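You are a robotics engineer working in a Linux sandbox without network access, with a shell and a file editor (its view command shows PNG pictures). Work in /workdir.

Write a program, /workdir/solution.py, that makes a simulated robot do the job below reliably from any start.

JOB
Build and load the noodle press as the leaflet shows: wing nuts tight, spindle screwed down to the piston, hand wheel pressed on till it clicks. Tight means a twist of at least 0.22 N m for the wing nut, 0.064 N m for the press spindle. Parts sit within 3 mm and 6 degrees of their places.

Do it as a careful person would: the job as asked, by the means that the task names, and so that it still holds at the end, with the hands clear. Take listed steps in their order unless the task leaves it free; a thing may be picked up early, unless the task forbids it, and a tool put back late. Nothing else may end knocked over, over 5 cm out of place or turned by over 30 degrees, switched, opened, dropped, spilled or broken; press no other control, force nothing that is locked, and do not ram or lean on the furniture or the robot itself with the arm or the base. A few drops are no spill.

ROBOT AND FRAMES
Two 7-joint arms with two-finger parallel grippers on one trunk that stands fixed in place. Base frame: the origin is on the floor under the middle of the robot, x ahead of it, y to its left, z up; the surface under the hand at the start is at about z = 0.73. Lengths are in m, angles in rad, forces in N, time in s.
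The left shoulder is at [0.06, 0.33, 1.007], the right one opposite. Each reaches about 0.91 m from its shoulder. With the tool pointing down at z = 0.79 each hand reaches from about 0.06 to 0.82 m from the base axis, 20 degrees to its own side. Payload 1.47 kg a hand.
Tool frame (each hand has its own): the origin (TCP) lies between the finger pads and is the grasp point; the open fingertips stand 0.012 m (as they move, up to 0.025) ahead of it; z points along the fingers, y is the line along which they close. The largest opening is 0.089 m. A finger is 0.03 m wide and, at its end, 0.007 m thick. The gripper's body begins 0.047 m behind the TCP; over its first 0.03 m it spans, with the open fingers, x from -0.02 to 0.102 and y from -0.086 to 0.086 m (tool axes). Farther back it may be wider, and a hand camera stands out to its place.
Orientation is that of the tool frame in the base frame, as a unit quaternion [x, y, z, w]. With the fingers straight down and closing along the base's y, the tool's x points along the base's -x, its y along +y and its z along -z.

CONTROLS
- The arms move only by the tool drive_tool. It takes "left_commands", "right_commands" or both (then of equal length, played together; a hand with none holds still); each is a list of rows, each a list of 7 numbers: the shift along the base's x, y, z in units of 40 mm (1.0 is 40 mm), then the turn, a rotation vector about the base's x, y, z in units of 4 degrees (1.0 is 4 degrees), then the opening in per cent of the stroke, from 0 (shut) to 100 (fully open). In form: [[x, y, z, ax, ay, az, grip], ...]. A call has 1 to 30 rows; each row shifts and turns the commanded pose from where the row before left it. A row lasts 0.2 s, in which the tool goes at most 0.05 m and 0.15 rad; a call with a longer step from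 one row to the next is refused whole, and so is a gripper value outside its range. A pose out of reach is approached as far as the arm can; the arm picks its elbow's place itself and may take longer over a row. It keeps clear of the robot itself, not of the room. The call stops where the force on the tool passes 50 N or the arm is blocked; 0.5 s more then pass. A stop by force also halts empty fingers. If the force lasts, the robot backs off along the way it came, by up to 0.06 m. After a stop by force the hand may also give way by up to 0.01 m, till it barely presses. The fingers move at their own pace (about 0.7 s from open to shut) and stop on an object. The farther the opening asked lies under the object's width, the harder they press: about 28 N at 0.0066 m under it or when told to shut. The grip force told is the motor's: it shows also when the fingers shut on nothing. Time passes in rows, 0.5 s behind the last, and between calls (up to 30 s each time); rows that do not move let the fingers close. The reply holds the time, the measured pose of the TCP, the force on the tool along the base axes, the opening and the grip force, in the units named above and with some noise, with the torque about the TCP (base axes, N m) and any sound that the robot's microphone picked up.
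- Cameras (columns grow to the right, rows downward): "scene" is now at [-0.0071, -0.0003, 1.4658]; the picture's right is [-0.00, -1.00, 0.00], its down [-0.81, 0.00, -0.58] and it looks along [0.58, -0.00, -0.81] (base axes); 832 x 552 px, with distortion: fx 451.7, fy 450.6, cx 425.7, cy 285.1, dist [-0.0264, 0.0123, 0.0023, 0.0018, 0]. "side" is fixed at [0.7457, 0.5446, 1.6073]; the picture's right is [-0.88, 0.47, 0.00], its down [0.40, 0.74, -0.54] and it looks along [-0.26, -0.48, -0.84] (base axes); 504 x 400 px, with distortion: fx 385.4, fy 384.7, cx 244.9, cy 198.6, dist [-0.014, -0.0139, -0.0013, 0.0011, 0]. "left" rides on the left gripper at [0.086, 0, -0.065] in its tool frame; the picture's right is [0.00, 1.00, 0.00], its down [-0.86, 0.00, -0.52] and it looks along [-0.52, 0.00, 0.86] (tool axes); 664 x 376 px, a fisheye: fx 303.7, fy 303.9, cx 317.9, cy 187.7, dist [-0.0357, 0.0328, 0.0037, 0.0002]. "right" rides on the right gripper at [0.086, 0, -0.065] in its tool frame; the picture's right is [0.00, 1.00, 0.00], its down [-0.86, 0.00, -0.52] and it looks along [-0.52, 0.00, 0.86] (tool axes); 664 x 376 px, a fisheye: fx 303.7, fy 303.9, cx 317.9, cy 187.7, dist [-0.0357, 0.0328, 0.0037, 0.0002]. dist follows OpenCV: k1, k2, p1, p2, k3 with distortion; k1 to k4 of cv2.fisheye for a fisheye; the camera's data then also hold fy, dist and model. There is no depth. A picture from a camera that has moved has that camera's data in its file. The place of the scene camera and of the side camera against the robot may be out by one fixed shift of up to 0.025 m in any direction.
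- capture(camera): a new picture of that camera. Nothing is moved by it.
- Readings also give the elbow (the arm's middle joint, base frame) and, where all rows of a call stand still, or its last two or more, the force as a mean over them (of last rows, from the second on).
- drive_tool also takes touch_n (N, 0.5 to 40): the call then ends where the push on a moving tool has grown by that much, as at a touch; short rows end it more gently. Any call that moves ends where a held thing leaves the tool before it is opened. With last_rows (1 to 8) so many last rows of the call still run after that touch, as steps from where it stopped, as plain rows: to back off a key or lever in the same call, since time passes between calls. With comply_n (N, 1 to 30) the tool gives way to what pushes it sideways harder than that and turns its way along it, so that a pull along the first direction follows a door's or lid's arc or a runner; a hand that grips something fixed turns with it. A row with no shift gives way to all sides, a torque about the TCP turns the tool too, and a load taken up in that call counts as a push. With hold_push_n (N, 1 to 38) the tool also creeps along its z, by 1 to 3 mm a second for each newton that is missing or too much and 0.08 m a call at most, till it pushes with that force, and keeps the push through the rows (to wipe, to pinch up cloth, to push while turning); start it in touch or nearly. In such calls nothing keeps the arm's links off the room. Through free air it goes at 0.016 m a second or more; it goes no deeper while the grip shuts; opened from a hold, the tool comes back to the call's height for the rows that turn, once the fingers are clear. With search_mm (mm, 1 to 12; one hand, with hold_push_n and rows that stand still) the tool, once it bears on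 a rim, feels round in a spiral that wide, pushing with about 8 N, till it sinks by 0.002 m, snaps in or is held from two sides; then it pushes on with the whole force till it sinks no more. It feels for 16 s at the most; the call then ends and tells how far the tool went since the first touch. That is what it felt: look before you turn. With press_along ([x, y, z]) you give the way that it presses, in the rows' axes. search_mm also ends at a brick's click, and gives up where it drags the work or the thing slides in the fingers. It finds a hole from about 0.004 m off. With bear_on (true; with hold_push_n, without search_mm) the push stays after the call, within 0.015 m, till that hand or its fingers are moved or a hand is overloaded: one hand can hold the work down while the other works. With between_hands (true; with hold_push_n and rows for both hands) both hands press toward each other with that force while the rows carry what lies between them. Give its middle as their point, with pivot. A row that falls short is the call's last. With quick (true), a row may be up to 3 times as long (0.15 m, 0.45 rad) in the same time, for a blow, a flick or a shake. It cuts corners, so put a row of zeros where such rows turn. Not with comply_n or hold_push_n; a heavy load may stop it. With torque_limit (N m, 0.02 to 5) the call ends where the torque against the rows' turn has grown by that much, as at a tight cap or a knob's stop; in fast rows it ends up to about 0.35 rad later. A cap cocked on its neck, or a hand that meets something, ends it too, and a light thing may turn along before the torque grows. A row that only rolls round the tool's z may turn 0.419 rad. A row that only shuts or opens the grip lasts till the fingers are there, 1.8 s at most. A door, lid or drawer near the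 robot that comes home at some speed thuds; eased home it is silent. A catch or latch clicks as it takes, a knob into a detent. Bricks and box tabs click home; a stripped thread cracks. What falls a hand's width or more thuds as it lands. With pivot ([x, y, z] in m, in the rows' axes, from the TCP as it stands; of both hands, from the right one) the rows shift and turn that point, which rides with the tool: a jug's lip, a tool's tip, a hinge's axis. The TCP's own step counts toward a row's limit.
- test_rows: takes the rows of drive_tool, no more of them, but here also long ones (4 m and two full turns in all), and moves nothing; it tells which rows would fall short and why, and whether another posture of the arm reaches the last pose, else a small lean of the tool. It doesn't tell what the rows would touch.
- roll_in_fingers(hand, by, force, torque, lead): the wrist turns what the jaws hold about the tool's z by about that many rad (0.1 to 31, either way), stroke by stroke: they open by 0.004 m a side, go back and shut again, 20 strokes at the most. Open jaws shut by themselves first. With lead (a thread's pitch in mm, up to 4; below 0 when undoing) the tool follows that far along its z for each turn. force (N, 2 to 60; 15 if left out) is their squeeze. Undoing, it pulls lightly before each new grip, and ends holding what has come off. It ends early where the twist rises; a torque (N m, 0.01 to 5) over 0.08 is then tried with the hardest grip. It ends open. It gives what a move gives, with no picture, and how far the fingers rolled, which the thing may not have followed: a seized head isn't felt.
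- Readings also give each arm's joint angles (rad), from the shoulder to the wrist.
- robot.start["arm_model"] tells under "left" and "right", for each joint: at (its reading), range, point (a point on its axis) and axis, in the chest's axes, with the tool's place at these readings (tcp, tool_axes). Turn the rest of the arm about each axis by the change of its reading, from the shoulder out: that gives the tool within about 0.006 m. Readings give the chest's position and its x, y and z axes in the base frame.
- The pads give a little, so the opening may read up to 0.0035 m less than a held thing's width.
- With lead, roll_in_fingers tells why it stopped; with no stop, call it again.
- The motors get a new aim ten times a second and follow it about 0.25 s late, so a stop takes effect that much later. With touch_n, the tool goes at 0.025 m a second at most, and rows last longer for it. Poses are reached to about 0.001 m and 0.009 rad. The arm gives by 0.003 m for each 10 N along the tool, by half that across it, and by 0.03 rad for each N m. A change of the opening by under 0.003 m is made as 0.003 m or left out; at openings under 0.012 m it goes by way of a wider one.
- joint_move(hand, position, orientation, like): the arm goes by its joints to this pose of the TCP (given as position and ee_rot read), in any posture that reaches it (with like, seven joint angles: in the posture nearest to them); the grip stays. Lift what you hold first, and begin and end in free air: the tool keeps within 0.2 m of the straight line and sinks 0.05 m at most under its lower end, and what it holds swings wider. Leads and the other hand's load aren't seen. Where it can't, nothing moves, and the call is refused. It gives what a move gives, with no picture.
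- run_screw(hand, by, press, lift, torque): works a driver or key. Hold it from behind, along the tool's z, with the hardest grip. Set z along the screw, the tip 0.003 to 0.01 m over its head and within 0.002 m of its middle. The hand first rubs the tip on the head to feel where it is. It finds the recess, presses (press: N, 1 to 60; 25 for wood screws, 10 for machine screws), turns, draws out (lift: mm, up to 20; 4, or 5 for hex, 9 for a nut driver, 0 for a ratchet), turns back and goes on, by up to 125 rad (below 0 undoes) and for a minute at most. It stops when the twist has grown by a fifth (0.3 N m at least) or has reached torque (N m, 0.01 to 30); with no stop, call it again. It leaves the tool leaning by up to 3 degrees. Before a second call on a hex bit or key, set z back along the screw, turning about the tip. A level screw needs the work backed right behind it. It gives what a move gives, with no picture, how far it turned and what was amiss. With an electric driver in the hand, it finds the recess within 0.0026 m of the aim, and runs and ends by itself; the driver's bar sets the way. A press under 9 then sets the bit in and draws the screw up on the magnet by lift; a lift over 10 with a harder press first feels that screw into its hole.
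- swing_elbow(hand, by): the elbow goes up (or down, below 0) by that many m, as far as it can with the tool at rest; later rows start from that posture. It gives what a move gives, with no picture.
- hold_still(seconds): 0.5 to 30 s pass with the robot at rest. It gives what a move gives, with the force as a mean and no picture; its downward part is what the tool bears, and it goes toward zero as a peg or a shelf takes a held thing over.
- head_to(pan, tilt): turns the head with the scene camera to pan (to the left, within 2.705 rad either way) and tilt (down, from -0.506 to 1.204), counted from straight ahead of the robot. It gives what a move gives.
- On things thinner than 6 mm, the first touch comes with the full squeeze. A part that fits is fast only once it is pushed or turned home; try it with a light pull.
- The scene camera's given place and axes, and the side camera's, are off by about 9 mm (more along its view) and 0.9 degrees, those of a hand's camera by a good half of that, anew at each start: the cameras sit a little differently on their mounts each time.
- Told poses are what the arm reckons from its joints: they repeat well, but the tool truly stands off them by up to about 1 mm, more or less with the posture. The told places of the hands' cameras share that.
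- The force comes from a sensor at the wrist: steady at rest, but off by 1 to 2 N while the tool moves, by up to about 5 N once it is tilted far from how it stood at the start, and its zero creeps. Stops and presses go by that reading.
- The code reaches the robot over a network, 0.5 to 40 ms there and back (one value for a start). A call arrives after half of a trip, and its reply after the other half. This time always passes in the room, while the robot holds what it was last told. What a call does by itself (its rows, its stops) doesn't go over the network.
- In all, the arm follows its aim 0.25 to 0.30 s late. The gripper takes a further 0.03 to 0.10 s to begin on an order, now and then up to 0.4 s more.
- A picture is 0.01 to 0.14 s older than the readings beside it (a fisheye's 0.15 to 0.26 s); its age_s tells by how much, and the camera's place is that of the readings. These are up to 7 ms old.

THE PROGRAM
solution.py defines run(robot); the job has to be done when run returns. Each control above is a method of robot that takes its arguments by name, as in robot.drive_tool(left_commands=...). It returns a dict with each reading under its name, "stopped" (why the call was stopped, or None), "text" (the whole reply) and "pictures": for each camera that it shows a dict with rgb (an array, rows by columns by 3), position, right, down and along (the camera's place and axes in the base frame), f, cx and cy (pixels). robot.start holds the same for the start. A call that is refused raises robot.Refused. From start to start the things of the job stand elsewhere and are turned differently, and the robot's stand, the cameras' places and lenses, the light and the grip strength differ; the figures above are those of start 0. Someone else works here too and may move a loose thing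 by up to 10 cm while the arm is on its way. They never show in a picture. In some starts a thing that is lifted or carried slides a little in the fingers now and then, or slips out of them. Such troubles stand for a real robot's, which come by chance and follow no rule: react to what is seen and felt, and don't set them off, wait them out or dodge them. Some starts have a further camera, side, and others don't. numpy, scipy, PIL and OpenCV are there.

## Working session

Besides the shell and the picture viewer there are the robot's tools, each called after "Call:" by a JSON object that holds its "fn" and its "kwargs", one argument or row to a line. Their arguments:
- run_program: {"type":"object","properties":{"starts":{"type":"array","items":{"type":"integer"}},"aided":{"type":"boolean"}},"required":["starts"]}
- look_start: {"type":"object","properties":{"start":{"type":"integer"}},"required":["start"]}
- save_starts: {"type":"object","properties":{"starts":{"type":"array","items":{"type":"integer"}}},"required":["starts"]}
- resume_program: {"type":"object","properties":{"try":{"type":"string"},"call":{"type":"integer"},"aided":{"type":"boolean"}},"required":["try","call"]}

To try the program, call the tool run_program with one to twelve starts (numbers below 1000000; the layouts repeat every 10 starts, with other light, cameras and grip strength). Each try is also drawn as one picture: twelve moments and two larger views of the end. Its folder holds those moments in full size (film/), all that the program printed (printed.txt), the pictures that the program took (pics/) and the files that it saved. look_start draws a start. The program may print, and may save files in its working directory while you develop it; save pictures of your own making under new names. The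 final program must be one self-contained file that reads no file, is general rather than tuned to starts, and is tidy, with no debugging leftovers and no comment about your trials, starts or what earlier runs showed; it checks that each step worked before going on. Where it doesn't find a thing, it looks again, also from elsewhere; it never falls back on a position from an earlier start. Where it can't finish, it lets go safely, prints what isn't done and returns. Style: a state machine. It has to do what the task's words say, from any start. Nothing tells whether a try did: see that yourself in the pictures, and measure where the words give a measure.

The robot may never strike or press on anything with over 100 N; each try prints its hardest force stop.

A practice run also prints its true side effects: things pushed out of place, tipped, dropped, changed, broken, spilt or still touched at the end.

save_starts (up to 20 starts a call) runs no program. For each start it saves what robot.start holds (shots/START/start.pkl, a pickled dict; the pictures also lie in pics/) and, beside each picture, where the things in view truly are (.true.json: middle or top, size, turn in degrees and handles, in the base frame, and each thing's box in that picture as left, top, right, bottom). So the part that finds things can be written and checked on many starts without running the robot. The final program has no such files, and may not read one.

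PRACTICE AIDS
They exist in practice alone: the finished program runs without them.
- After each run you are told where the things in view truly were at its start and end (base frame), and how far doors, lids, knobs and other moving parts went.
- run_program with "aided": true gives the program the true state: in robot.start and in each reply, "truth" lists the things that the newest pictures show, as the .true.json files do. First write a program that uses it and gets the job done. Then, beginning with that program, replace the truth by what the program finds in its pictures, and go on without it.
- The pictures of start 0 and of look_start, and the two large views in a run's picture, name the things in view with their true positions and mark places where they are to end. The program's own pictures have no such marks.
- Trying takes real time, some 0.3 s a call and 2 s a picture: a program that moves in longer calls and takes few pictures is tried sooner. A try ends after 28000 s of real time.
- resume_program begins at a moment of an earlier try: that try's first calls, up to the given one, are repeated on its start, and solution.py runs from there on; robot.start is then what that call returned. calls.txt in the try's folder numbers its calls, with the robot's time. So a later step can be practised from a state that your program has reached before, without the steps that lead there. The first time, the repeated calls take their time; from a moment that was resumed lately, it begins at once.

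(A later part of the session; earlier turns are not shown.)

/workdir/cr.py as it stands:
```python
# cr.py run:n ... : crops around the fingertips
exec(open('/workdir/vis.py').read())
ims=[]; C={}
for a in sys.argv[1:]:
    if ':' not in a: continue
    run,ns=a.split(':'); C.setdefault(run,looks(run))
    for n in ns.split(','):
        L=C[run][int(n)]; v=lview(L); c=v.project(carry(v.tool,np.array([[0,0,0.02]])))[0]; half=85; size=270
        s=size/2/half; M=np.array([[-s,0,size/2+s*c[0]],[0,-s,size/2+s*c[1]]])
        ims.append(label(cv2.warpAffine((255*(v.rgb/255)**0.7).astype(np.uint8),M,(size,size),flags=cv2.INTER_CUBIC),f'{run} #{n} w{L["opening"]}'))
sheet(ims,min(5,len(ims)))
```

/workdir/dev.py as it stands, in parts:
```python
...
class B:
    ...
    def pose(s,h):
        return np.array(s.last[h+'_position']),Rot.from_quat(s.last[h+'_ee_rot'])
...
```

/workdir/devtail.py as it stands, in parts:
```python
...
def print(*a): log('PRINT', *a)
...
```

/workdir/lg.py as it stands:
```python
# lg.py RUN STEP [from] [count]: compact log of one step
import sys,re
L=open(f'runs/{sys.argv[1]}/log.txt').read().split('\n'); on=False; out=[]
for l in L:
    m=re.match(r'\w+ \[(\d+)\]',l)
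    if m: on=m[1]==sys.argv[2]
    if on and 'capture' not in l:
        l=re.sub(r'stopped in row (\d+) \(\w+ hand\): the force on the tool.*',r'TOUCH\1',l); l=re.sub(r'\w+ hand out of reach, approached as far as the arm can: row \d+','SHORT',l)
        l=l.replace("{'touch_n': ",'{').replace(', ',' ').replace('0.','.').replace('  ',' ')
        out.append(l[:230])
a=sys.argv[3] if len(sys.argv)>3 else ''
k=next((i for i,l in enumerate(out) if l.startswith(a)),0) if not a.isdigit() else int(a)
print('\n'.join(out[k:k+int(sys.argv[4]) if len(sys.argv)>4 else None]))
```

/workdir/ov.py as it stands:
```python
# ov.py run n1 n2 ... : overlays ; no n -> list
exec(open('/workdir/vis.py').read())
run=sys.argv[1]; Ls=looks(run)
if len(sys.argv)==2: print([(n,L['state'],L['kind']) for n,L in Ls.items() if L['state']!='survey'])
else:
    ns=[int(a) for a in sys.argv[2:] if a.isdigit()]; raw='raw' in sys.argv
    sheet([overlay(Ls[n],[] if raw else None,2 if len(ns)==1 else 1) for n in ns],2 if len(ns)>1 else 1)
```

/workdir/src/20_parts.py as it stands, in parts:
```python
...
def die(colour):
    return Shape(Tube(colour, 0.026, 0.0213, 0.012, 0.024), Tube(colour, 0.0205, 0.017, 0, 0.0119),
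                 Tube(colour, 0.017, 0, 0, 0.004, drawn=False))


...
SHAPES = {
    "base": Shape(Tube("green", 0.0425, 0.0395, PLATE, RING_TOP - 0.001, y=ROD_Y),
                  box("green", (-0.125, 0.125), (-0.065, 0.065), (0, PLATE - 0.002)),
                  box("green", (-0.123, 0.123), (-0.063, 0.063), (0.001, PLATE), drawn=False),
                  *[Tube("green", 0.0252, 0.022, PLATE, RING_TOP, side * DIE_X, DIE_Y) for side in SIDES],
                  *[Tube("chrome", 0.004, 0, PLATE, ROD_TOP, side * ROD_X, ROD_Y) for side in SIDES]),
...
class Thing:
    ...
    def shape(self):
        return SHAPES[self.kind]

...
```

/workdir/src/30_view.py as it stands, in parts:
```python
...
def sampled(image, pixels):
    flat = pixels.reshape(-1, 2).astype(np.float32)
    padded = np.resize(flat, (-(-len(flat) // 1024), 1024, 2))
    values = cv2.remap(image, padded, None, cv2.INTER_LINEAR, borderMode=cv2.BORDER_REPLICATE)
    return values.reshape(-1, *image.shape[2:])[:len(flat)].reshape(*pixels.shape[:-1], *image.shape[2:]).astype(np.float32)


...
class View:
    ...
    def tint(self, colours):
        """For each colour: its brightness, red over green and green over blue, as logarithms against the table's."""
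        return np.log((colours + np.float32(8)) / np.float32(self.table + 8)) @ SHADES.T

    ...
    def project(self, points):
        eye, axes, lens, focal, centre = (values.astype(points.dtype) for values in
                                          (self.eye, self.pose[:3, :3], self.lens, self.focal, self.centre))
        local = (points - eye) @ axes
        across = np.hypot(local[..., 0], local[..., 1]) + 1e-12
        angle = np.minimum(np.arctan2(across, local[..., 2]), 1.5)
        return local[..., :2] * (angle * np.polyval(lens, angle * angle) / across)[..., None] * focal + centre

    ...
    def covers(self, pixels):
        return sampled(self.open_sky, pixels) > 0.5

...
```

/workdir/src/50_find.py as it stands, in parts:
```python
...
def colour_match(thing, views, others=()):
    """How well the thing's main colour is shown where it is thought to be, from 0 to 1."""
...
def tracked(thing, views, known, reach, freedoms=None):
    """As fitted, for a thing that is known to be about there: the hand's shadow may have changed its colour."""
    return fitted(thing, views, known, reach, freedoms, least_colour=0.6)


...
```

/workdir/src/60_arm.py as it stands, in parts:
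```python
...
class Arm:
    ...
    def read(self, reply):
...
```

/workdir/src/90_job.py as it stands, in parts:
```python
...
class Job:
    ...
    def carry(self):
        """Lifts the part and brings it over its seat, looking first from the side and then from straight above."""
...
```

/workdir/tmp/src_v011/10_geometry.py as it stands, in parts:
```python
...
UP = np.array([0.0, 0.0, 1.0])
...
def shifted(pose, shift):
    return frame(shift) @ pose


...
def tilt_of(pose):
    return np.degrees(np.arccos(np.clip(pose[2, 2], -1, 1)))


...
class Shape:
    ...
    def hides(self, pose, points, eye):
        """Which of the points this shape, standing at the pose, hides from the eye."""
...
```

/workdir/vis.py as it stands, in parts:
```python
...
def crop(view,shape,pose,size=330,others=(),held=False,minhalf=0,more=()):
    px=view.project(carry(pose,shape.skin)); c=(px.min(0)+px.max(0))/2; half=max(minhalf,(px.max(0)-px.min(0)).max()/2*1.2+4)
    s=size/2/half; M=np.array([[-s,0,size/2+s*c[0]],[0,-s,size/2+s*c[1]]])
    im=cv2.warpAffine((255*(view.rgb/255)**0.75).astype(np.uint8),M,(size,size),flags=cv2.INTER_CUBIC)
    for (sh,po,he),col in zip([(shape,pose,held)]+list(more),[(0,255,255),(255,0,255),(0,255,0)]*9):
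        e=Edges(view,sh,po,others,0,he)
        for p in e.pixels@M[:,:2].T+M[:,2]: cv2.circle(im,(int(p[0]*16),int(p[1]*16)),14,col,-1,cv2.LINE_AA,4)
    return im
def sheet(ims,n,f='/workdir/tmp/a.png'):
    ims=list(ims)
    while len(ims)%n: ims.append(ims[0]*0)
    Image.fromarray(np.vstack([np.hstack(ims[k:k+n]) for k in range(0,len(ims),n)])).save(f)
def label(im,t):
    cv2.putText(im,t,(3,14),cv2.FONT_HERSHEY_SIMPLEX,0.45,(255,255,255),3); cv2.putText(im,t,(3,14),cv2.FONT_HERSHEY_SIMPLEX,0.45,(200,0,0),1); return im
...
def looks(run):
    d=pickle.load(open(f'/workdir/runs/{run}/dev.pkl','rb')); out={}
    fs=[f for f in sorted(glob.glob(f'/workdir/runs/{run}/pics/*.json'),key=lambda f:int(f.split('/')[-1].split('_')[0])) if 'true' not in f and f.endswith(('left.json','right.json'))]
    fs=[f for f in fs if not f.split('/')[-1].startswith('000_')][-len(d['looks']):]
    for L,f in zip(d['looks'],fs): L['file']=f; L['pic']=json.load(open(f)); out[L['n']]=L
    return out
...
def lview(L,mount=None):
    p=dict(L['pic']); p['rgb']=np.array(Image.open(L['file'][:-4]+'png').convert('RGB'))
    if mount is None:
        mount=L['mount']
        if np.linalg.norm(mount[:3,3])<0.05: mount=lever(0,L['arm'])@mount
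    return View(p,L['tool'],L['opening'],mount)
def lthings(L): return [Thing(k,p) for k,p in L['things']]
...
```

View /workdir/tmp/a.png

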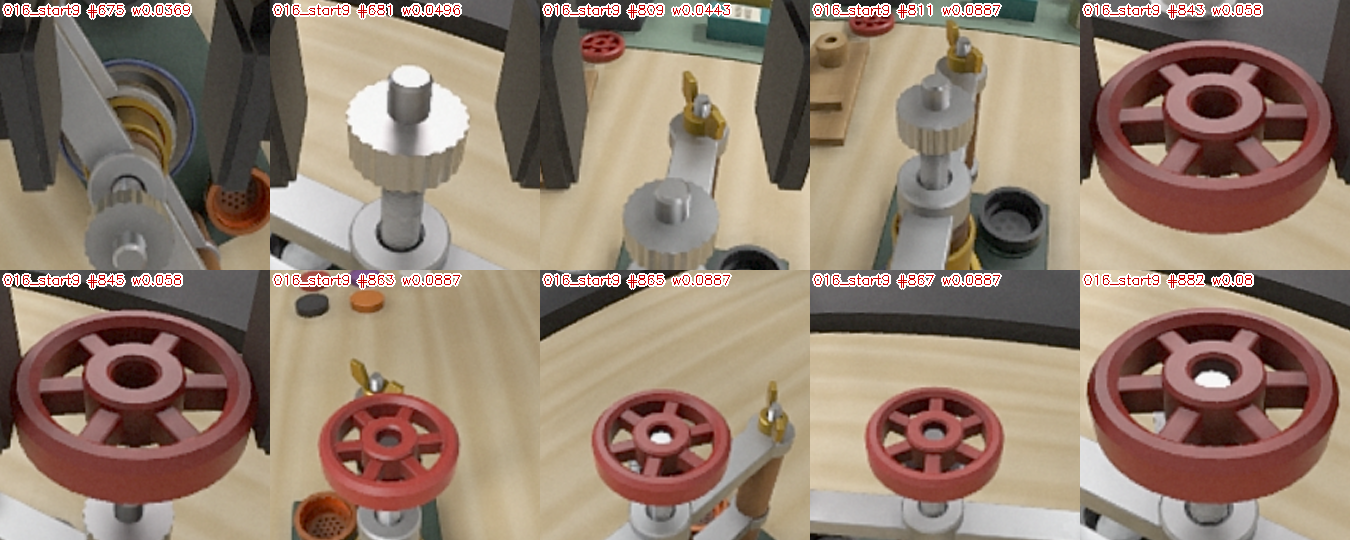

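```bash
cd /workdir && for s in 5 2; do echo "--- $s"; python3 lg.py 016_start$s 8 0 90 | grep -E "PLAN|TOUCH|truth|TROUBLE|found|fit seal| 2[0-9]\.[0-9] q" | sed -E "s/ T \[[^]]*\]//; s/ q \[[^]]*\]//" | cut -c1-130|head -24; done; echo "--- 6"; python3 lg.py 016_start6 8 0 90 | grep -E "PLAN|TROUBLE|found|heard" | cut -c1-200 | head -5; cat src/50_find.py | sed -n 1,231p
```

```text
--- 5
 PLAN seal S right cost 2.0 (.9 .5 .6) w .04 lean -0/22 tip [ . . -6.] drop .014 | sw22 r-44 s.606 | sw22 r-6 s.369 cpu .3
  fit seal .73 d [ .54 -.32 . ] rot [. . .] at [.806 -.1959 .754]
  truth-belief [-.  .9 . ]
  fit seal .69 d [.02 .37 . ] rot [. . .] at [.806 -.1956 .754]
  truth-belief [ 1.2 -.2 . ]
  truth-belief [ .8 .4 -.2]
  truth-belief [2.7 2.6 . ]
  fit seal .76 d [3.24 1.86 . ] rot [. . .] at [.4105 .0823 .73]
 PLAN seal F right cost 1.9 (1.0 .4 .5) w .0112 lean -0/-0 tip [ . 14. 2.] drop .014 | sw0 r-6 s.467 | sw0 r6 s.373 cpu .2
  fit seal .60 d [-.24 -.32 . ] rot [. . .] at [.4103 .082 .73]
  truth-belief [-.3 1.  . ]
  fit seal .57 d [.36 .23 . ] rot [. . .] at [.4106 .0823 .73]
 #252 t527 r n15 {2.0} [.4002 .0926 .7576] F [.1 -.3 .6] w .0333 .1 TOUCH11
 #254 t530 r n3 [.4001 .0925 .7581] F [-.17 -.17 .78] w .0 23.1 
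 TROUBLE the fingers did not shut on the part
  fit seal .49 d [-.67 .86 . ] rot [. . .] at [.41 .0831 .73]
  fit seal .58 d [-.8  1.  -2.12] rot [ .25 .65 -. ] at [.4098 .0833 .7279]
 found [('seal' '' [.41 .083 .73] 1)] cpu .7
 TROUBLE no grasp reaches the part
--- 2
 PLAN seal F right cost 1.8 (1.0 .3 .5) w .0112 lean -0/-0 tip [ . 14. 2.] drop .014 | sw0 r82 s.576 | sw0 r18 s.502 cpu .2
  fit seal .67 d [ .34 -.88 . ] rot [. . .] at [.7208 -.2461 .754]
  truth-belief [.1 1.1 . ]
  fit seal .53 d [-.2 -.24 . ] rot [. . .] at [.7206 -.2464 .754]
 #217 t433 r n14 {2.0} [.7067 -.2461 .7821] F [.2 -.2 .8] w .0335 .4 TOUCH11
 #219 t436 r n3 [.7066 -.2459 .7826] F [-.13 .19 1.44] w .0 22.0 
 TROUBLE the fingers did not shut on the part
  fit seal .30 d [ 4.58 -5.3  . ] rot [. . .] at [.7252 -.2517 .754]
  fit seal .45 d [ 4.54 -5.45 -4.02] rot [21.97 4.35 -1.51] at [.7252 -.2518 .75]
 found [('seal' '' [.725 -.253 .752] 22)] cpu 1.1
 TROUBLE no grasp reaches the part
 found [('leaflet' '' [.875 -.018 .873] 0) ('base' '' [.559 -.063 .818] 0) ('stand' '' [.721 -.286 .75] 0) ('yoke' '' [.572 -.064 
 PLAN seal F right cost 2.1 (1.0 .6 .5) w .0112 lean -0/-0 tip [ . 14. 2.] drop .014 | sw36 r68 s.585 | sw0 r18 s.502 cpu .2
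  fit seal .67 d [ .86 -1.05 .33] rot [-1.78 -1.13 -.77] at [.7259 -.2541 .7547]
  truth-belief [ .  1.2 -1.4]
  fit seal .64 d [-.16 .11 -.69] rot [-.54 .59 .37] at [.7258 -.254 .754]
 #289 t588 r n14 {2.0} [.7131 -.2606 .7777] F [.1 -.9 .7] w .0328 .1 TOUCH13
 #291 t591 r n3 [.7131 -.2607 .7778] F [.1 -.65 .47] w .0112 27.5 
  truth-belief [ .5 .9 -.8]
 #293 t593 r n8 [.713 -.2611 .8127] F [-.1 -.59 .29] w .0112 27.6 
 #294 t598 r n21 [.5408 -.0757 .8865] F [.14 -.51 .08] w .0112 27.5 
  truth-belief [.7 1.1 .1]
 #296 t600 r n8 [.5612 -.0533 .8716] F [.16 -.46 .13] w .0108 27.7 
  truth-belief [ .3 .7 -. ]
--- 6
 PLAN seal F right cost 2.1 (1.0 .6 .5) w .0112 lean -0/-0 tip [ . 14. 2.] drop .014 | sw0 r71 s.589 | sw0 r14 s.541 cpu .3
 #198 t424 r n21 [.5714 -.0457 .9606] F [-.6 .5 .8] T [-.05 -.07 -.01] w .0 22.8 q [ 12 24 21 -9 -14] stopped in row 14 (right hand): the held thing left the tool; the comm heard: thud
 TROUBLE stopped in row 14 (right hand): the held thing left the tool; the commanded pose is now the measured one
 found [('seal' 'MISSING' [.583 -.056 .732] 0)] cpu 8.0
 found [('leaflet' '' [.88 -.014 .873] 0) ('base' '' [.574 -.014 .818] 0) ('stand' '' [.725 -.283 .75] 0) ('yoke' '' [.587 -.014 .8] 0) ('bridge' '' [.769 -.02 .74] 0) ('bowl' '' [.588 -.014 .758] 0) 
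# ---------------------------------------------------------------- finding things

CHART_STEP = 0.0015
WORK_AREA = ((0.24, 0.96), (-0.54, 0.54))


class Chart:
    """Where the views agree on edges in level planes over an area, and the circles that these edges form."""

    def __init__(self, views, area):
        self.views, self.area = views, area
        self.xs, self.ys = (np.arange(*span, CHART_STEP) for span in area)
        self.planes = {}

    def plane(self, height):
        """Each edge as a complex number: its clearness, at twice the angle of its normal."""
        level = round(height / 0.002)
        if level not in self.planes:
            self.planes[level] = np.vstack([self.strip(self.xs[first:first + 120], level * 0.002)
                                            for first in range(0, len(self.xs), 120)])
        return self.planes[level]

    def strip(self, xs, height):
        points = grid(xs, self.ys, [height]).reshape(len(xs), len(self.ys), 3).astype(np.float32)
        total, weights = 0, 0.05
        for view in self.views:
            pixels = view.project(points)
            flat = sampled(view.smooth, pixels)
            dx, dy = (cv2.Sobel(flat, cv2.CV_32F, *order, scale=1 / 8) for order in ((0, 1), (1, 0)))
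            xx, xy, yy = (np.einsum("ijk,ijk->ij", a, b) for a, b in ((dx, dx), (dx, dy), (dy, dy)))
            noise = (0.025 * (flat.sum(2) / 3 + 40)) ** 2
            weight = view.covers(pixels) * view.nearness(points, 0.25)
            total, weights = total + weight * (xx - yy + 2j * xy) / (xx + yy + 3 * noise), weights + weight
        return total / weights

    def circles(self, tube, floor, count):
        """The likeliest places of the tube's top face."""
        plane = self.plane(floor + tube.high)
        span = int(tube.outer / CHART_STEP) + 3
        offsets = (np.arange(-span, span + 1)[:, None] + 1j * np.arange(-span, span + 1)) * CHART_STEP
        band = sum(np.exp(-0.5 * ((abs(offsets) - r) / (0.5 * CHART_STEP)) ** 2) for r in (tube.outer, tube.inner) if r)
        kernel = band / band.sum() * np.exp(2j * np.angle(offsets))
        response = sum(cv2.filter2D(part(plane), -1, part(kernel)) for part in (np.real, np.imag))
        peaks = np.argwhere(response == cv2.dilate(response, np.ones((9, 9))))
        peaks = peaks[np.argsort(-response[tuple(peaks.T)])[:count]]
        return [np.array([self.xs[i], self.ys[j], floor]) for i, j in peaks]

    def headings(self, shape, place):
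        """The shape with its first solid at the place, turned so that its top edges fit best."""
        poses = [standing(*place, yaw) @ frame(-shape.solids[0].centre) for yaw in np.arange(0, 360, 1.0)]
        edges = shape.fixed_edges[(shape.fixed_edges[:, 5] == 0) & (abs(shape.fixed_edges[:, 2] - EYE) < 0.003)]
        plane = self.plane(place[2] + EYE)

        def likeness(pose):
            i, j = np.round((carry(pose, edges[:, :3])[:, :2] - (self.xs[0], self.ys[0])) / CHART_STEP).astype(int).T
            tangents = edges[:, 3:] @ pose[:2, :3].T @ (1, 1j)
            return -np.real(plane[i.clip(0, len(self.xs) - 1), j.clip(0, len(self.ys) - 1)] * tangents.conj() ** 2).sum()

        return max(poses, key=likeness)


def best_views(views, thing, count=6):
    points = thing.skin[::17]
    seeing = [view for view in views if view.covers(view.project(points)).mean() > 0.15]
    return sorted(seeing, key=lambda view: np.linalg.norm(view.eye - thing.middle))[:count]


def colour_match(thing, views, others=()):
    """How well the thing's main colour is shown where it is thought to be, from 0 to 1."""
    shape, colour = thing.shape, thing.shape.solids[0].colour
    points = thing.skin[shape.colours == colour]
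    points = points[::1 + len(points) // 400]
    shown = []
    for view in views:
        pixels = view.project(points)
        seen = view.covers(pixels)
        for blocker in (thing, *others):
            seen[seen] = ~blocker.shape.hides(blocker.pose, points[seen], view.eye)
        shown.extend(view.tint(sampled(view.smooth, pixels)[seen]))
    return float(likeness(np.median(shown, 0), colour)) if len(shown) > 5 else 0.0


class Tinge:
    """Where the views show one colour that the known things do not account for."""

    def __init__(self, views, colour, known):
        def alike(solid):
            return likeness(np.array(TINTS[solid.colour][0]), colour) > 0.1

        self.views = views
        self.maps = [as_bytes(likeness(view.tint(view.smooth), colour) * open_sky, open_sky)
                     for view in views for open_sky in [view.open_sky * (1 - view.outline(known, alike))]]

    def at(self, points):
        points, total = np.float32(points), np.tile(np.float32((0, 0.03)), (len(points), 1))
        for view, shown in zip(self.views, self.maps):
            total += view.nearness(points, 0.3)[:, None] * sampled(shown, view.project(points)) / 255
        return (total[:, 0] / total[:, 1]) ** 2

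    def spots(self, area, count):
        """The middles of the clearest small patches of the colour."""
        axes = [np.arange(*span, 0.004) for span in area] + [TABLE + np.array([0.01, 0.025, 0.04])]
        points = grid(*axes).reshape(*map(len, axes), 3)
        tinge = self.at(points.reshape(-1, 3)).reshape(points.shape[:3])
        contrast = cv2.GaussianBlur(tinge, (0, 0), 1.5) - 1.5 * cv2.GaussianBlur(tinge, (0, 0), 8)
        best = contrast.max(2)
        peaks = np.argwhere(best == cv2.dilate(best, np.ones((11, 11))))
        return [points[i, j, 0] for i, j in peaks[np.argsort(-best[tuple(peaks.T)])[:count]]]

    def pose_near(self, shape, spot, upright):
        """The pose near the spot in which the shape is filled with the colour and the air around it is not."""
        span, step = shape.radius + 0.03, 0.002
        axes = [np.arange(c - span, c + span, step) for c in spot[:2]] + [np.arange(TABLE - step, TABLE + 0.08, step)]
        volume = self.at(grid(*axes)).reshape(*map(len, axes))
        inside, around = (RANDOM.permutation(points)[:80] - shape.middle for points in (shape.skin, shape.halo))
        probes, signs = np.vstack([0.85 * inside, around]), np.r_[np.ones(len(inside)), -0.6 * np.ones(len(around))]
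        free = np.array([0, 0, 1.0]) if upright else np.ones(3)
        turns = Rotation.from_rotvec(3 * free * noise(4000, 3))
        places = spot + shape.radius / 3 * noise(4000, 3)
        for spread in (0.005, 0.003, 0.002, 0.001, 0.0):
            points = np.float32(probes) @ np.float32(turns.inv().as_matrix())
            resting = TABLE - points[:, :len(inside), 2].min(1) / 0.85
            places[:, 2] = TABLE + shape.middle[2] if upright else np.maximum(places[:, 2], resting)
            points += (places - [axis[0] for axis in axes])[:, None]
            cells = [(points[..., k] / step + 0.5).astype(np.int16).clip(0, len(axes[k]) - 1) for k in range(3)]
            scores = volume[tuple(cells)] @ signs
            leaders = np.argsort(-scores)[:60]
            kin = np.repeat(leaders, 25)
            turns = Rotation.from_rotvec(spread / shape.radius * 1.5 * free * noise(len(kin), 3)) * turns[kin]
            places = places[kin] + spread * noise(len(kin), 3)
        return frame(places[0], turns[0].as_matrix()) @ frame(-shape.middle)


def fitted(thing, views, known, reach, freedoms=None, least_colour=0.0):
    """The thing at the pose near its own that the views bear out best, with a score for edges and colour together."""
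    if freedoms is None:
        freedoms = FREE if tilt_of(thing.pose) > 5 or thing.kind == "spindle" else SLIDING if thing.shape.round else ON_TABLE
    others = [other for other in known if other is not thing and other.kind != "leaflet"]
    views = best_views(views, thing)
    if not views:
        return replace(thing, score=0.0)
    pose, score = fit(thing.shape, thing.pose, views, freedoms, reach, [(other.shape, other.pose) for other in others])
    moved = replace(thing, pose=pose)
    moved.score = score * np.clip(2 * colour_match(moved, views, others), least_colour, 1) ** 0.5
    return moved


def tracked(thing, views, known, reach, freedoms=None):
    """As fitted, for a thing that is known to be about there: the hand's shadow may have changed its colour."""
    return fitted(thing, views, known, reach, freedoms, least_colour=0.6)


def plausible(thing, known):
    """Whether the thing would rest steadily, without sharing its room with the table or with a known thing."""
    skin = thing.skin
    near = [other for other in known if np.linalg.norm(other.middle - thing.middle) < other.shape.radius + thing.shape.radius]
    borne = np.any([skin[:, 2] < TABLE + 0.0035] + [other.holds(skin, 0.0035) for other in near], 0)
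    if not borne.any() or skin[:, 2].min() < TABLE - 0.004:
        return False
    steady = cv2.pointPolygonTest(cv2.convexHull(np.float32(skin[borne, :2])), skin[:, :2].mean(0), True) > -0.005
    return steady and not any(o.holds(skin, -0.0015).mean() > 0.04 or o.holds(skin, 0.001).mean() > 0.4 for o in near)


def by_rims(kind, chart, known):
    """Upright candidates, from the circles of their top faces."""
    shape = SHAPES[kind]
    floors = [TABLE, TABLE + RIB] if kind == "seal" else [TABLE]
    places = [place for floor in floors for place in chart.circles(shape.solids[0], floor, 14 if kind == "base" else 9)]
    poses = [frame(place) if shape.round else chart.headings(shape, place) for place in places]
    return [fitted(Thing(kind, pose), chart.views, known, 0.003) for pose in poses]


def tipped(thing, views, known):
    """The best of the poses that are found by tipping a lying thing about either of its ends."""
    for height, angle in 2 * list(itertools.product((0.8, 0.3), (-0.7, -0.4, -0.15, 0.15, 0.4, 0.7))):
        level = np.cross(UP, thing.pose[:3, 2]) + 0.05 * noise(3)
        hinge = frame(carry(thing.pose, height * thing.shape.high[2] * UP))
        pose = twisted(hinge, np.r_[0, 0, 0, angle * level / np.linalg.norm(level)]) @ np.linalg.inv(hinge) @ thing.pose
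        other = fitted(replace(thing, pose=pose), views, known, 0.005, FREE)
        thing = max(thing, other, key=lambda thing: thing.score + 0.1 * plausible(thing, known))
    return thing


def by_colour(kind, views, area, known, upright):
    """Candidates from patches of the thing's colour, upright or lying any way."""
    shape = SHAPES[kind]
    tinge = Tinge(views, shape.solids[0].colour, known)
    found = [fitted(Thing(kind, tinge.pose_near(shape, spot, upright)), views, known, 0.005, None if upright else FREE)
             for spot in tinge.spots(area, 6)]
    return found if upright else [tipped(thing, views, known) for thing in sorted(found, key=lambda thing: -thing.score)[:3]]


def find(kind, count, chart, known):
    """Up to so many things of the kind in the chart's area, besides the known ones."""
    ways = [lambda: by_rims(kind, chart, known),
            lambda: by_colour(kind, chart.views, chart.area, known, True),
            lambda: by_colour(kind, chart.views, chart.area, known, False)]
    found = []
    for way in ways[{"wing nut": 1, "dough": 1, "spindle": 2}.get(kind, 0):]:
        for thing in sorted(way() if len(found) < count else [], key=lambda thing: -thing.score):
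            if len(found) < count and thing.score > sure(kind) and plausible(thing, known + found):
                found.append(thing)
    return found


def sure(kind):
    """The score from which a thing counts as seen."""
    return 0.25 if kind in ("dough", "spindle", "wing nut") else 0.36


def find_clutter(views, known):
    """Points on the edges of things that are not part of the job: no view shows them empty, most show an edge."""
    maps = []
    for view in views:
        tint = view.tint(view.smooth)
        bare = np.maximum(likeness(tint, "table"), likeness(tint, "side table")) > 0.15
        empty = np.maximum(cv2.erode(bare.astype(np.uint8), np.ones((5, 5))), view.outline(known))
        edged = view.tensor[..., 0] + view.tensor[..., 2] > 4 * view.tensor[..., 3]
        maps.append(np.dstack([empty, edged, np.ones_like(empty)]) * view.open_sky[..., None])
    found = []
    for height in TABLE + np.arange(0.008, 0.14, 0.004):
        points = np.float32(grid(spaced(0.28, 0.92, 0.004), spaced(-0.62, 0.62, 0.004), [height]))
        votes = np.zeros((len(points), 2), np.float32)
        for view, shown in zip(views, maps):
            if len(points):
                shown = sampled(shown, view.project(points))
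                points, votes = points[shown[:, 0] < 0.5], (votes + shown[:, 1:])[shown[:, 0] < 0.5]
        found.append(points[(votes[:, 1] > 3.5) & (votes[:, 0] > 0.85 * votes[:, 1])])
    return np.vstack(found)
```

```bash
cd /workdir && python3 - <<'E'
exec(open('/workdir/vis.py').read())
ims=[]
Ls=looks('016_start6'); ns=[n for n,L in Ls.items() if L['state']=='search' and L['kind']=='seal'][:6]
T=[t for t in lthings(Ls[max(Ls)]) if t.kind=='seal'][0]; print(T.pose[:3,3],tilt_of(T.pose),T.missing)
for n in ns[:4]: ims.append(label(crop(lview(Ls[n]),SHAPES['seal'],T.pose,300,minhalf=60),f'6 #{n}'))
Ls=looks('016_start1'); ns=[n for n,L in Ls.items() if L['state']=='check' and L['kind']=='seal']
for n in ns[:4]:
    T=[t for t in lthings(Ls[n]) if t.kind=='seal'][0]
    ims.append(label(crop(lview(Ls[n]),SHAPES['seal'],T.pose,300,[(t.shape,t.pose) for t in lthings(Ls[n]) if t.kind=='brass die']),f'1 #{n}'))
sheet(ims,4)
E
for s in 1 2 3 7 9; do python3 lg.py 016_start$s 8 check 14 | grep "fit seal" | cut -c1-50 | tr '\n' ';'; echo; done
```

```text
[ 0.61324252 -0.08172407  0.74531517] 1.339153063609387 False
  fit seal .46 d [ 1.41 -1.34 . ] rot [. . .] at [;  fit seal .38 d [ 1.46 -1.26 . ] rot [. . .] at [;  fit seal .36 d [ 1.36 -1.35 . ] rot [. . .] at [;  fit seal .35 d [ 1.32 -1.28 . ] rot [. . .] at [;
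  fit seal .36 d [-1.45 .14 . ] rot [. . .] at [.5;
  fit seal .27 d [ 1.3 -.5 . ] rot [. . .] at [.46;  fit seal .29 d [1.5 .15 . ] rot [. . .] at [.461;  fit seal .27 d [1.75 .68 . ] rot [. . .] at [.46;  fit seal .27 d [1.92 .92 . ] rot [. . .] at [.46;
  fit seal .40 d [-.87 -.22 . ] rot [. . .] at [.5;
  fit seal .39 d [.41 1.08 . ] rot [. . .] at [.58;
```

View /workdir/tmp/a.png

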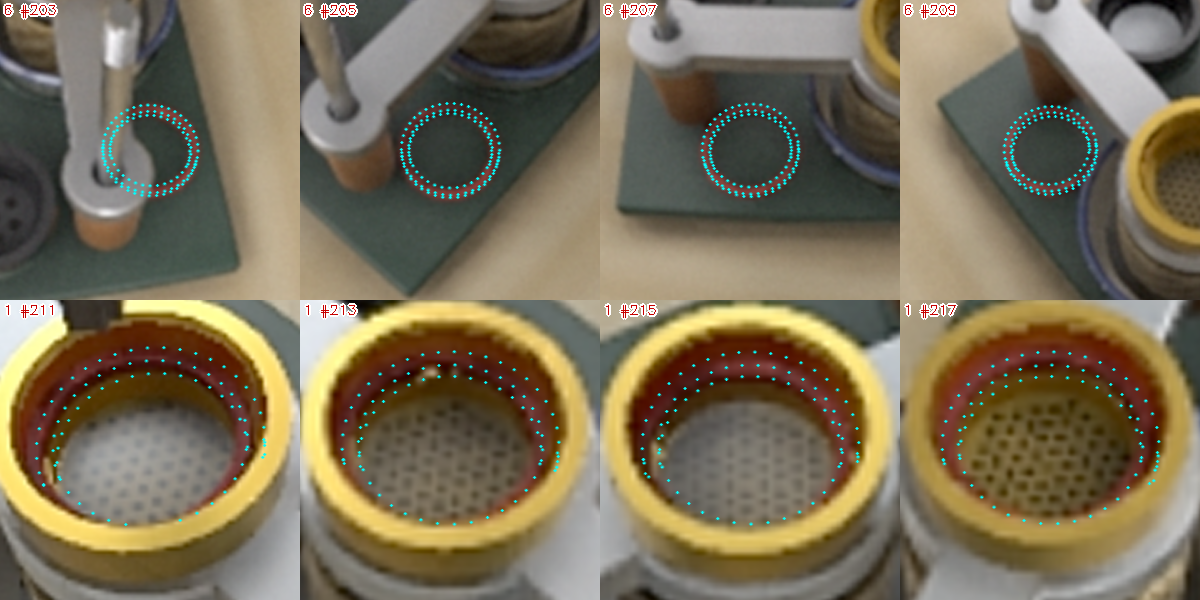

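```bash
cd /workdir && python3 - <<'E'
exec(open('/workdir/vis.py').read())
for s in range(10):
    Ls=looks(f'016_start{s}'); out=[]
    for kind in ('brass die','seal'):
        ns=[n for n,L in Ls.items() if L['state']=='check' and L['kind']==kind]
        for n in ns[:3]:
            L=Ls[n]; T=lthings(L); die=[t for t in T if t.kind=='brass die'][0]
            if die.pose[2,3]<0.78: continue
            seal=Thing('seal',shifted(die.pose,0.012*UP)); v=lview(L); T=[t for t in T if t.kind!='seal']
            f=tracked(seal,[v],T,0.003)
            out.append(f"{kind[0]} c{colour_match(seal,[v],T):.2f} t{f.score:.2f} c{colour_match(f,[v],T):.2f}")
    print(s,' | '.join(out))
E
sed -n '/^def fit(/,$p' src/30_view.py; sed -n '/^SLIDING\|^ON_TABLE\|^FREE/p' src/*.py
```

```text
0 b c0.00 t0.35 c0.00 | s c0.05 t0.43 c0.03 | s c0.01 t0.28 c0.01 | s c0.16 t0.37 c0.02
1 b c0.00 t0.34 c0.00 | s c0.14 t0.48 c0.08 | s c0.03 t0.28 c0.00 | s c0.41 t0.37 c0.05
2 b c0.00 t0.32 c0.00 | s c0.13 t0.37 c0.07
3 b c0.00 t0.39 c0.00 | s c0.00 t0.28 c0.00 | s c0.00 t0.32 c0.00 | s c0.00 t0.27 c0.00
4 b c0.00 t0.33 c0.00
5 b c0.00 t0.34 c0.00 | s c0.00 t0.00 c0.00
6 b c0.00 t0.32 c0.00
7 b c0.00 t0.35 c0.00 | s c0.03 t0.40 c0.04
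8 b c0.00 t0.35 c0.00
9 b c0.00 t0.32 c0.00 | s c0.14 t0.42 c0.10
def fit(shape, pose, views, freedoms, reach, others=(), held=False):
    """The pose, within reach of the given one, whose edges match the views best, and the share that match."""
    score, turning = 0.0, np.abs(freedoms[:, 3:]).sum(1) > 0
    for scan in (reach, 0.0015, 0.0):
        edges = [Edges(view, shape, pose, others, scan, held) for view in views]
        offsets, weights = np.vstack([e.offsets for e in edges]), np.vstack([e.weights for e in edges])
        if len(offsets) < 12:
            return pose, 0.0
        jacobian = np.vstack([e.jacobian(pose[:3, 3]) for e in edges]) @ freedoms.T
        step = np.zeros(len(freedoms))
        if scan > 0.0015:
            pitch = max(0.0007, scan / 8)
            trials = grid(*[spaced(-scan, scan, pitch)] * 2)
            few = slice(None, None, 1 + len(offsets) // 400)
            blur = max(1.0, 0.6 * pitch * np.concatenate([e.scale for e in edges]).mean())
            trials = np.pad(trials, ((0, 0), (0, len(freedoms) - 2)))
            spread = np.where(turning, scan / shape.radius, scan) / 2
            for narrowing in (1.0, 0.5, 0.25, 0.0) if len(freedoms) > 2 else (0.0,):
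                scores = agreement(offsets[few], weights[few], trials @ jacobian[few].T, blur).max(2).mean(1)
                leaders = trials[np.argsort(-scores)[:10]]
                trials = np.vstack([leaders, np.repeat(leaders, 25, 0) + narrowing * spread * noise(250, len(freedoms))])
            step = leaders[0]
        stiffness = np.where(turning, 1 / 0.1 ** 2, 1 / 0.003 ** 2)
        step = aligned(jacobian, offsets, weights, step, stiffness, [2.0] * 4 + [1.4] * 4 + [1.0] * 5 if scan else [0.9] * 5)
        pose = twisted(pose, step @ freedoms)
        score = float(agreement(offsets, weights, jacobian @ step, 1.0).max(1).mean())
    return pose, score


ON_TABLE = np.eye(6)[[0, 1, 5]]
SLIDING = np.eye(6)[:2]
FREE = np.eye(6)
```

```bash
cd /workdir && F='s/ T \[[^]]*\]//; s/ q \[[^]]*\]//'; echo "5 bowl"; python3 lg.py 016_start5 0 align 60 | grep -E "TOUCH|truth|TROUBLE|found|fit|height" | sed -E "$F" | cut -c1-110|head -18; echo "7 copper"; python3 lg.py 016_start7 1 check 60 | grep -E "truth|TROUBLE|found|fit|height" | sed -E "$F" | cut -c1-110|head -12; echo "0 yoke"; python3 lg.py 016_start0 6 0 12 | sed -E "$F" | cut -c1-150; echo "3 long"; grep -a -B70 "TROUBLE the part does not go" runs/016_start3/log.txt | grep -a -E "PLAN|truth|fit|inhand|stopped" | sed -E "$F; s/stopped.*//; s/\{.*\}//" | cut -c1-100
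```

```text
5 bowl
  fit base .56 d [ 1.47 -.33 . ] rot [ .  .  -.04] at [.4399 -.1145 .73]
 #21 t48 r n13 {3.5} [.437 -.1433 .7871] F [-.5 -.2 -1.4] w .0059 27.2 TOUCH9
 #23 t51 r n12 {3.5} [.4369 -.1424 .7877] F [-1.2 -.4 -1.1] w .0059 27.4 TOUCH6
 #25 t55 r n12 {3.5} [.4365 -.1428 .7868] F [-.8 .0 -.6] w .0059 27.6 TOUCH8
 #27 t58 r n12 {3.5} [.4358 -.1427 .7863] F [-.5 -.1 -.4] w .0059 27.7 TOUCH9
  height bowl 2.2 drop .0 off [-.92 .16] calls 8 offset [.94 2.21 .17]
  truth-belief [-1.3 2.5 -.5]
  fit bowl .64 d [-1.14 1.13 . ] rot [. . .] at [.4392 -.1004 .744]
  truth-belief [-1.3 2.5 -.5]
  fit bowl .51 d [-1.06 1.14 . ] rot [. . .] at [.4392 -.1004 .744]
  truth-belief [-1.3 2.5 -.5]
  fit bowl .52 d [-1.07 1.1  . ] rot [. . .] at [.4392 -.1004 .744]
  truth-belief [-1.3 2.5 -.5]
  fit bowl .47 d [-1.07 1.13 . ] rot [. . .] at [.4392 -.1004 .744]
 TROUBLE the part is not seen where it was left
  fit bowl .44 d [-1.37 1.19 . ] rot [. . .] at [.4389 -.1003 .744]
  fit bowl .43 d [-1.95 1.15 -.62] rot [-.14 1.02 -.31] at [.4383 -.1003 .7434]
 found [('bowl' '' [.439 -.1 .758] 0)] cpu 1.0
7 copper
  truth-belief [-.2 .8 . ]
  fit copper die .58 d [-.37 .02 . ] rot [. . .] at [.5108 .1312 .744]
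  truth-belief [-.2 .8 . ]
  fit copper die .57 d [-.3  .27 . ] rot [. . .] at [.5109 .1314 .744]
  truth-belief [-.2 .8 . ]
  fit copper die .58 d [-.24 .37 . ] rot [. . .] at [.5109 .1315 .744]
  truth-belief [-.2 .8 . ]
  fit copper die .60 d [-.24 .44 . ] rot [. . .] at [.5109 .1316 .744]
 TROUBLE the part is not seen where it was left
  fit copper die .60 d [-.46 .46 . ] rot [. . .] at [.5107 .1316 .744]
 found [('copper die' '' [.511 .132 .756] 0)] cpu .8
0 yoke
choose [6] yoke #141
 PLAN yoke F right cost 1.5 (1.3 .1 .2) w .021 lean -0/-0 tip [47. . 3.] drop .0 | sw0 r-111 s.594 | sw0 r-40 s.509 cpu 1.5
approach [6] yoke #141
 #142 t298 l n23 [.2996 .5008 1.0998] F [-.26 -.06 -.22] w .0339 .0 
 #143 t304 r n25 [.6882 -.0989 .8284] F [-.57 -.21 -.07] w .0433 .1 
  fit yoke .55 d [-.24 -1.08 . ] rot [ .  . -.1] at [.6897 -.0535 .73]
take [6] yoke #144
 #145 t306 r n5 [.689 -.1005 .8039] F [-.78 -.39 .24] w .0433 .0 
 #146 t309 r n11 {3.5} [.6896 -.1002 .7647] F [-.8 -.5 .2] w .0429 .0 TOUCH11
 TROUBLE the hand met something on its way to the part
PRINT yoke: the hand met something on its way to the part
recover [6] yoke #146
3 long
    fit long pillar 0.76 d [-0.35 -0.37  0.  ] rot [0. 0. 0.] at [0.7798, 0.363, 0.73]
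    truth-belief [0.2 1.  0. ]
    fit long pillar 0.57 d [ 0.62 -0.21  0.  ] rot [0. 0. 0.] at [0.7804, 0.3628, 0.73]
    truth-belief [-0.5 -0.2  0. ]
    inhand long pillar 0.0015 0.56 d [-0.85  0.8  -0.54] rot [ 0.   -1.25  0.  ]
    truth-belief [ 0.9  0.  -0.4]
    truth-belief [ 1.  -0.7  0.2]
    inhand long pillar 0.0015 0.59 d [ 0.2  -0.59  0.  ] rot [ 0.    0.27 -0.  ]
    inhand long pillar 0.008 0.59 d [ 0.2  -0.59  0.  ] rot [ 0.    0.27 -0.  ]
    fit base 0.69 d [1.03 0.8  0.  ] rot [0.  0.  0.1] at [0.4618, 0.0937, 0.73]
  #708 t1593  l n30  [0.3693, 0.0913, 0.9658] F [-0.2, 0.5, 1.3] w 0.024 28.2 
  #710 t1601  l n30  [0.3681, 0.092, 0.9474] F [0.1, 0.8, 0.5] w 0.024 27.7 
  #712 t1604  l n30  [0.3677, 0.0925, 0.9471] F [0.5, 0.3, 0.4] w 0.024 28.4 
  #714 t1608  l n30  [0.3682, 0.0921, 0.948] F [0.1, 0.6, 0.9] w 0.024 28.1 
    truth-belief [ 0.7  0.2 -0. ]
    inhand long pillar 0.0015 0.63 d [ 0.47 -0.59  0.27] rot [-0.   0.7  0. ]
    inhand long pillar 0.008 0.63 d [ 0.47 -0.59  0.27] rot [-0.   0.7  0. ]
  #717 t1611  l n30  [0.3686, 0.0919, 0.9478] F [-3.1, 0.5, 1.1] w 0.024 27.6 
  #719 t1614  l n30  [0.3684, 0.0925, 0.9501] F [-2.3, -1.4, 0.7] w 0.024 27.9 
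  #721 t1616  l n30  [0.3682, 0.0925, 0.9495] F [-2.1, -2.2, -0.8] w 0.024 28.3 
  #723 t1619  l n30  [0.3684, 0.0938, 0.9503] F [-2.2, -1.6, 0.6] w 0.024 27.6 
    truth-belief [ 1.5 -0.4  0.7]
    inhand long pillar 0.0015 0.61 d [ 1.59 -0.56  0.36] rot [0.   2.24 0.  ]
    inhand long pillar 0.008 0.61 d [ 1.59 -0.56  0.36] rot [0.   2.25 0.  ]
  #726 t1622  l n30  [0.368, 0.0942, 0.9516] F [-0.1, -3.7, -0.6] w 0.024 27.7 
  #728 t1625  l n30  [0.3688, 0.0945, 0.9499] F [-0.4, -1.8, 0.1] w 0.024 28.4 
  #730 t1628  l n30  [0.3685, 0.095, 0.9511] F [0.3, -4.4, -0.5] w 0.024 28.3 
  #732 t1630  l n30  [0.3689, 0.0957, 0.9517] F [0.6, 0.0, 0.5] w 0.0236 27.9 
    truth-belief [ 0.9 -0.2  0.3]
    inhand long pillar 0.0015 0.58 d [ 4.65 -0.57  0.36] rot [0.   6.44 0.  ]
    inhand long pillar 0.008 0.59 d [ 4.64 -0.59  0.36] rot [ 0.    6.42 -0.  ]
  #735 t1634  l n30  [0.3656, 0.0917, 0.9513] F [0.9, -4.2, -1.0] w 0.0236 27.8 
  #737 t1636  l n30  [0.3673, 0.0931, 0.9519] F [0.7, -0.1, 0.4] w 0.0236 28.4 
```

```bash
cd /workdir && python3 - <<'E'
exec(open('/workdir/vis.py').read())
np.set_printoptions(precision=2,suppress=True)
for s in range(10):
    Ls=looks(f'016_start{s}'); out=[]
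    for kind in ('brass die','seal'):
        ns=[n for n,L in Ls.items() if L['state']=='check' and L['kind']==kind]
        for n in ns[:3]:
            L=Ls[n]; T=lthings(L); die=[t for t in T if t.kind=='brass die'][0]
            if die.pose[2,3]<0.78: continue
            v=lview(L); a=np.linspace(0,2*np.pi,80)
            p=carry(die.pose,np.c_[0.0185*np.cos(a),0.0185*np.sin(a),0*a+0.0155]); px=v.project(p); ok=v.covers(px)&~die.shape.hides(die.pose,p,v.eye)
            if ok.sum()>5: out.append(f"{kind[0]}{ok.sum()} {np.median(v.tint(sampled(v.smooth,px)[ok]),0)}")
    print(s,' | '.join(out))
E
python3 ov.py 016_start0 144
```

```text
0 b60 [-1.59  0.32  1.25] | s58 [-1.63  0.75  0.1 ] | s59 [-1.48  0.59  0.27] | s60 [-1.46  0.7   0.21]
1 b61 [-1.43  0.31  1.25] | s59 [-1.56  0.83  0.22] | s59 [-1.53  0.76  0.27] | s60 [-1.38  0.84  0.12]
2 b61 [-1.56  0.32  1.13] | s53 [-1.48  0.8  -0.1 ]
3 b64 [-1.2  0.3  1.2] | s62 [-1.25  0.31  0.75] | s61 [-1.19  0.26  1.05] | s60 [-1.01  0.26  1.15]
4 b62 [-1.34  0.3   1.14]
5 b62 [-1.2   0.3   1.17]
6 b61 [-1.5   0.32  1.28]
7 b63 [-1.42  0.31  0.97] | s62 [-1.45  0.87 -0.09]
8 b63 [-1.27  0.29  1.11]
9 b61 [-1.38  0.32  1.15] | s59 [-1.3   0.67 -0.01]
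```

View /workdir/tmp/a.png

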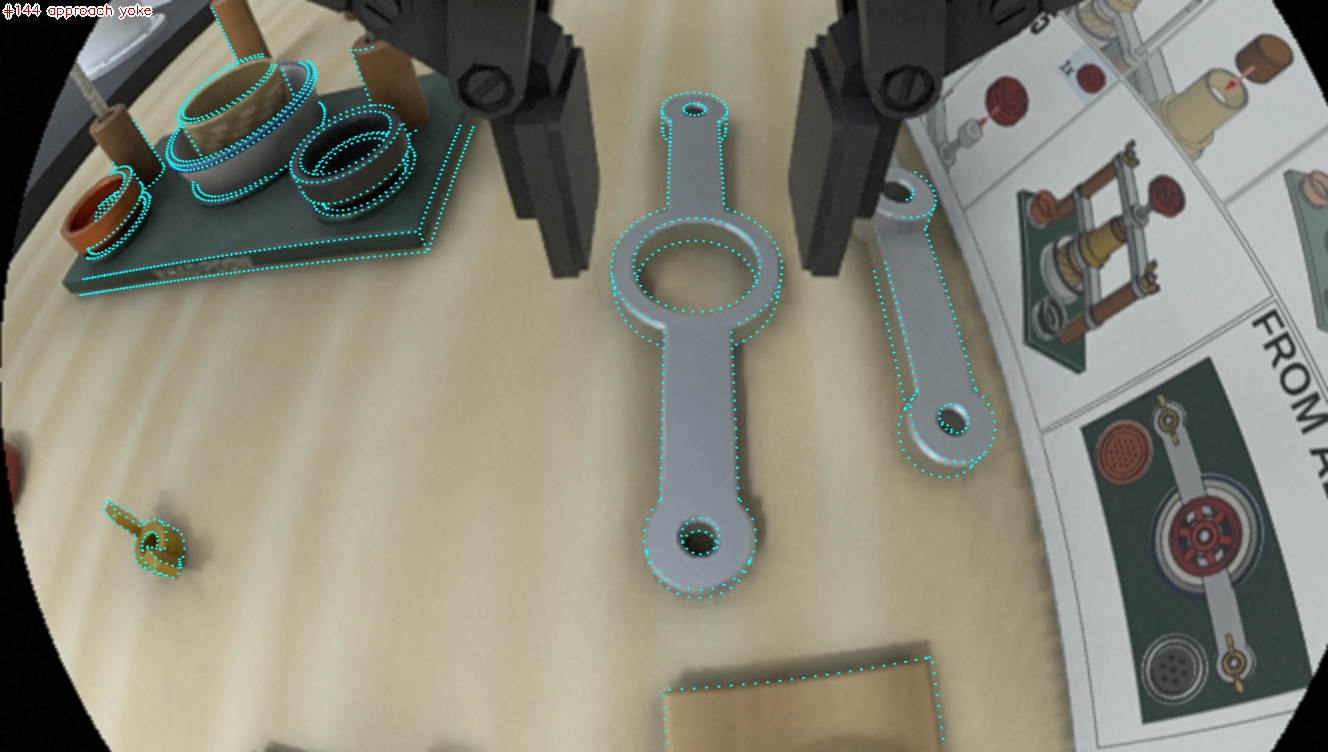

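```bash
cd /workdir && F='s/ T \[[^]]*\]//; s/ q \[[^]]*\]//'; python3 lg.py 016_start0 6 0 60 | grep -E "found|PLAN" | cut -c1-140; python3 lg.py 016_start3 8 0 900 | grep -E "PLAN|TOUCH|truth|TROUBLE|height|heard" | sed -E "$F" | cut -c1-130 | uniq | head -32; python3 ov.py 016_start3 | tr ')' '\n' | grep seal | head -14 | tr '\n' ' '
```

```text
 PLAN yoke F right cost 1.5 (1.3 .1 .2) w .021 lean -0/-0 tip [47. . 3.] drop .0 | sw0 r-111 s.594 | sw0 r-40 s.509 cpu 1.5
 found [('yoke' '' [.72 .023 .736] 0)] cpu 2.0
 PLAN yoke F left cost 3.1 (1.3 1.3 .6) w .021 lean -0/-0 tip [-47.  .  3.] drop .01 | sw0 r-68 s.634 | sw0 r40 s.380 cpu .4
 PLAN seal F right cost 2.2 (1.0 .6 .6) w .0112 lean -0/-0 tip [ . 14. 2.] drop .014 | sw0 r83 s.576 | sw0 r6 s.518 cpu .2
  truth-belief [-.3 .1 . ]
 #230 t493 r n15 {2.0} [.7041 -.2206 .7796] F [.7 .2 .5] w .0236 .2 TOUCH14
  truth-belief [-.5 -.1 1. ]
  truth-belief [-1.  .3 .8]
  truth-belief [-1.4 .1 1. ]
 #242 t514 r n21 {3.5} [.4432 .118 .831] F [.4 -.1 1.0] w .0216 .0 TOUCH20
  height seal -.5 drop .0 off [.35 .16] calls 2 offset [ .38 -.46 .24]
  truth-belief [ 2.6 -3. 46. ]
  truth-belief [ 7.6  8. 157. ]
  truth-belief [ 32.6 -65. 157. ]
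  truth-belief [ 15.6 69. 157. ]
 TROUBLE the part is not seen where it was left
 TROUBLE the part is not to be seen
 #531 t1221 r n16 [.6004 -.1508 .9793] F [.77 .98 .13] w .0888 .1 heard: thud
 TROUBLE the part is not to be seen
 PLAN seal F right cost 2.0 (1.0 .4 .6) w .0112 lean -0/-0 tip [ . 14. 2.] drop .014 | sw0 r-11 s.535 | sw0 r6 s.519 cpu .1
  truth-belief [-.6 .6 . ]
 #596 t1376 r n14 {2.0} [.6586 -.2083 .7551] F [.6 1.2 1.0] w .0328 .0 TOUCH14
  truth-belief [-.8 -.3 1. ]
  truth-belief [-1.4 -.1 1.7]
  truth-belief [-.2 -.2 1.7]
 #608 t1397 r n20 {3.5} [.4444 .1171 .8307] F [.6 .8 .8] w .0224 .0 TOUCH20
  height seal -.8 drop .0 off [.63 .29] calls 2 offset [ .69 -.76 .14]
  truth-belief [-1.3 .8 . ]
, (224, 'approach', 'seal' , (228, 'take', 'seal' , (233, 'take', 'seal' , (236, 'carry', 'seal' , (238, 'carry', 'seal' , (245, 'check', 'seal' , (247, 'check', 'seal' , (249, 'check', 'seal' , (251, 'check', 'seal' , (258, 'search', 'seal' , (260, 'search', 'seal' , (262, 'search', 'seal' , (264, 'search', 'seal' , (266, 'search', 'seal' 
```

```bash
cd /workdir && python3 cr.py 016_start3:233,238,245,247 016_start1:199,204,211 016_start9:186,191,198; sed -n '/^loosen \[8\] seal #238/,+9p' runs/016_start3/log.txt | cut -c1-150
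```

```text
loosen [8] seal #238
  #239 t507  r n5  [0.4477, 0.1145, 0.8466] F [0.64, 0.11, 0.12] T [-0.01, 0.1, 0.0] w 0.0104 28.0 q [ 33  31  19 -12   2] 
  #240 t508  r n3  [0.4476, 0.1146, 0.8469] F [0.6, 0.09, 0.28] T [-0.02, 0.1, 0.0] w 0.0216 0.1 q [ 33  32  19 -12   2] 
insert [8] seal #240
  #241 t509  r n4  [0.4428, 0.1177, 0.8479] F [0.54, 0.07, 0.17] T [-0.03, 0.13, 0.0] w 0.0216 0.1 q [ 34  31  19 -12   2] 
  #242 t514  r n21 {'touch_n': 3.5} [0.4432, 0.118, 0.831] F [0.4, -0.1, 1.0] T [-0.04, 0.09, -0.01] w 0.0216 0.0 q [ 34  33  19 -13   3] stopped in r
    height seal -0.5 drop 0.0 off [0.35 0.16] calls 2 offset [ 0.38 -0.46  0.24]
release [8] seal #242
  #243 t515  r n3  [0.4426, 0.1183, 0.8314] F [-1.0, 1.45, 0.62] T [0.01, 0.09, 0.03] w 0.0356 0.0 q [ 34  33  19 -13   3] 
  #244 t518  r n10  [0.4428, 0.1179, 0.8804] F [0.55, 0.04, 0.18] T [-0.01, 0.08, -0.01] w 0.0356 0.0 q [ 33  29  20 -11   2] 
```

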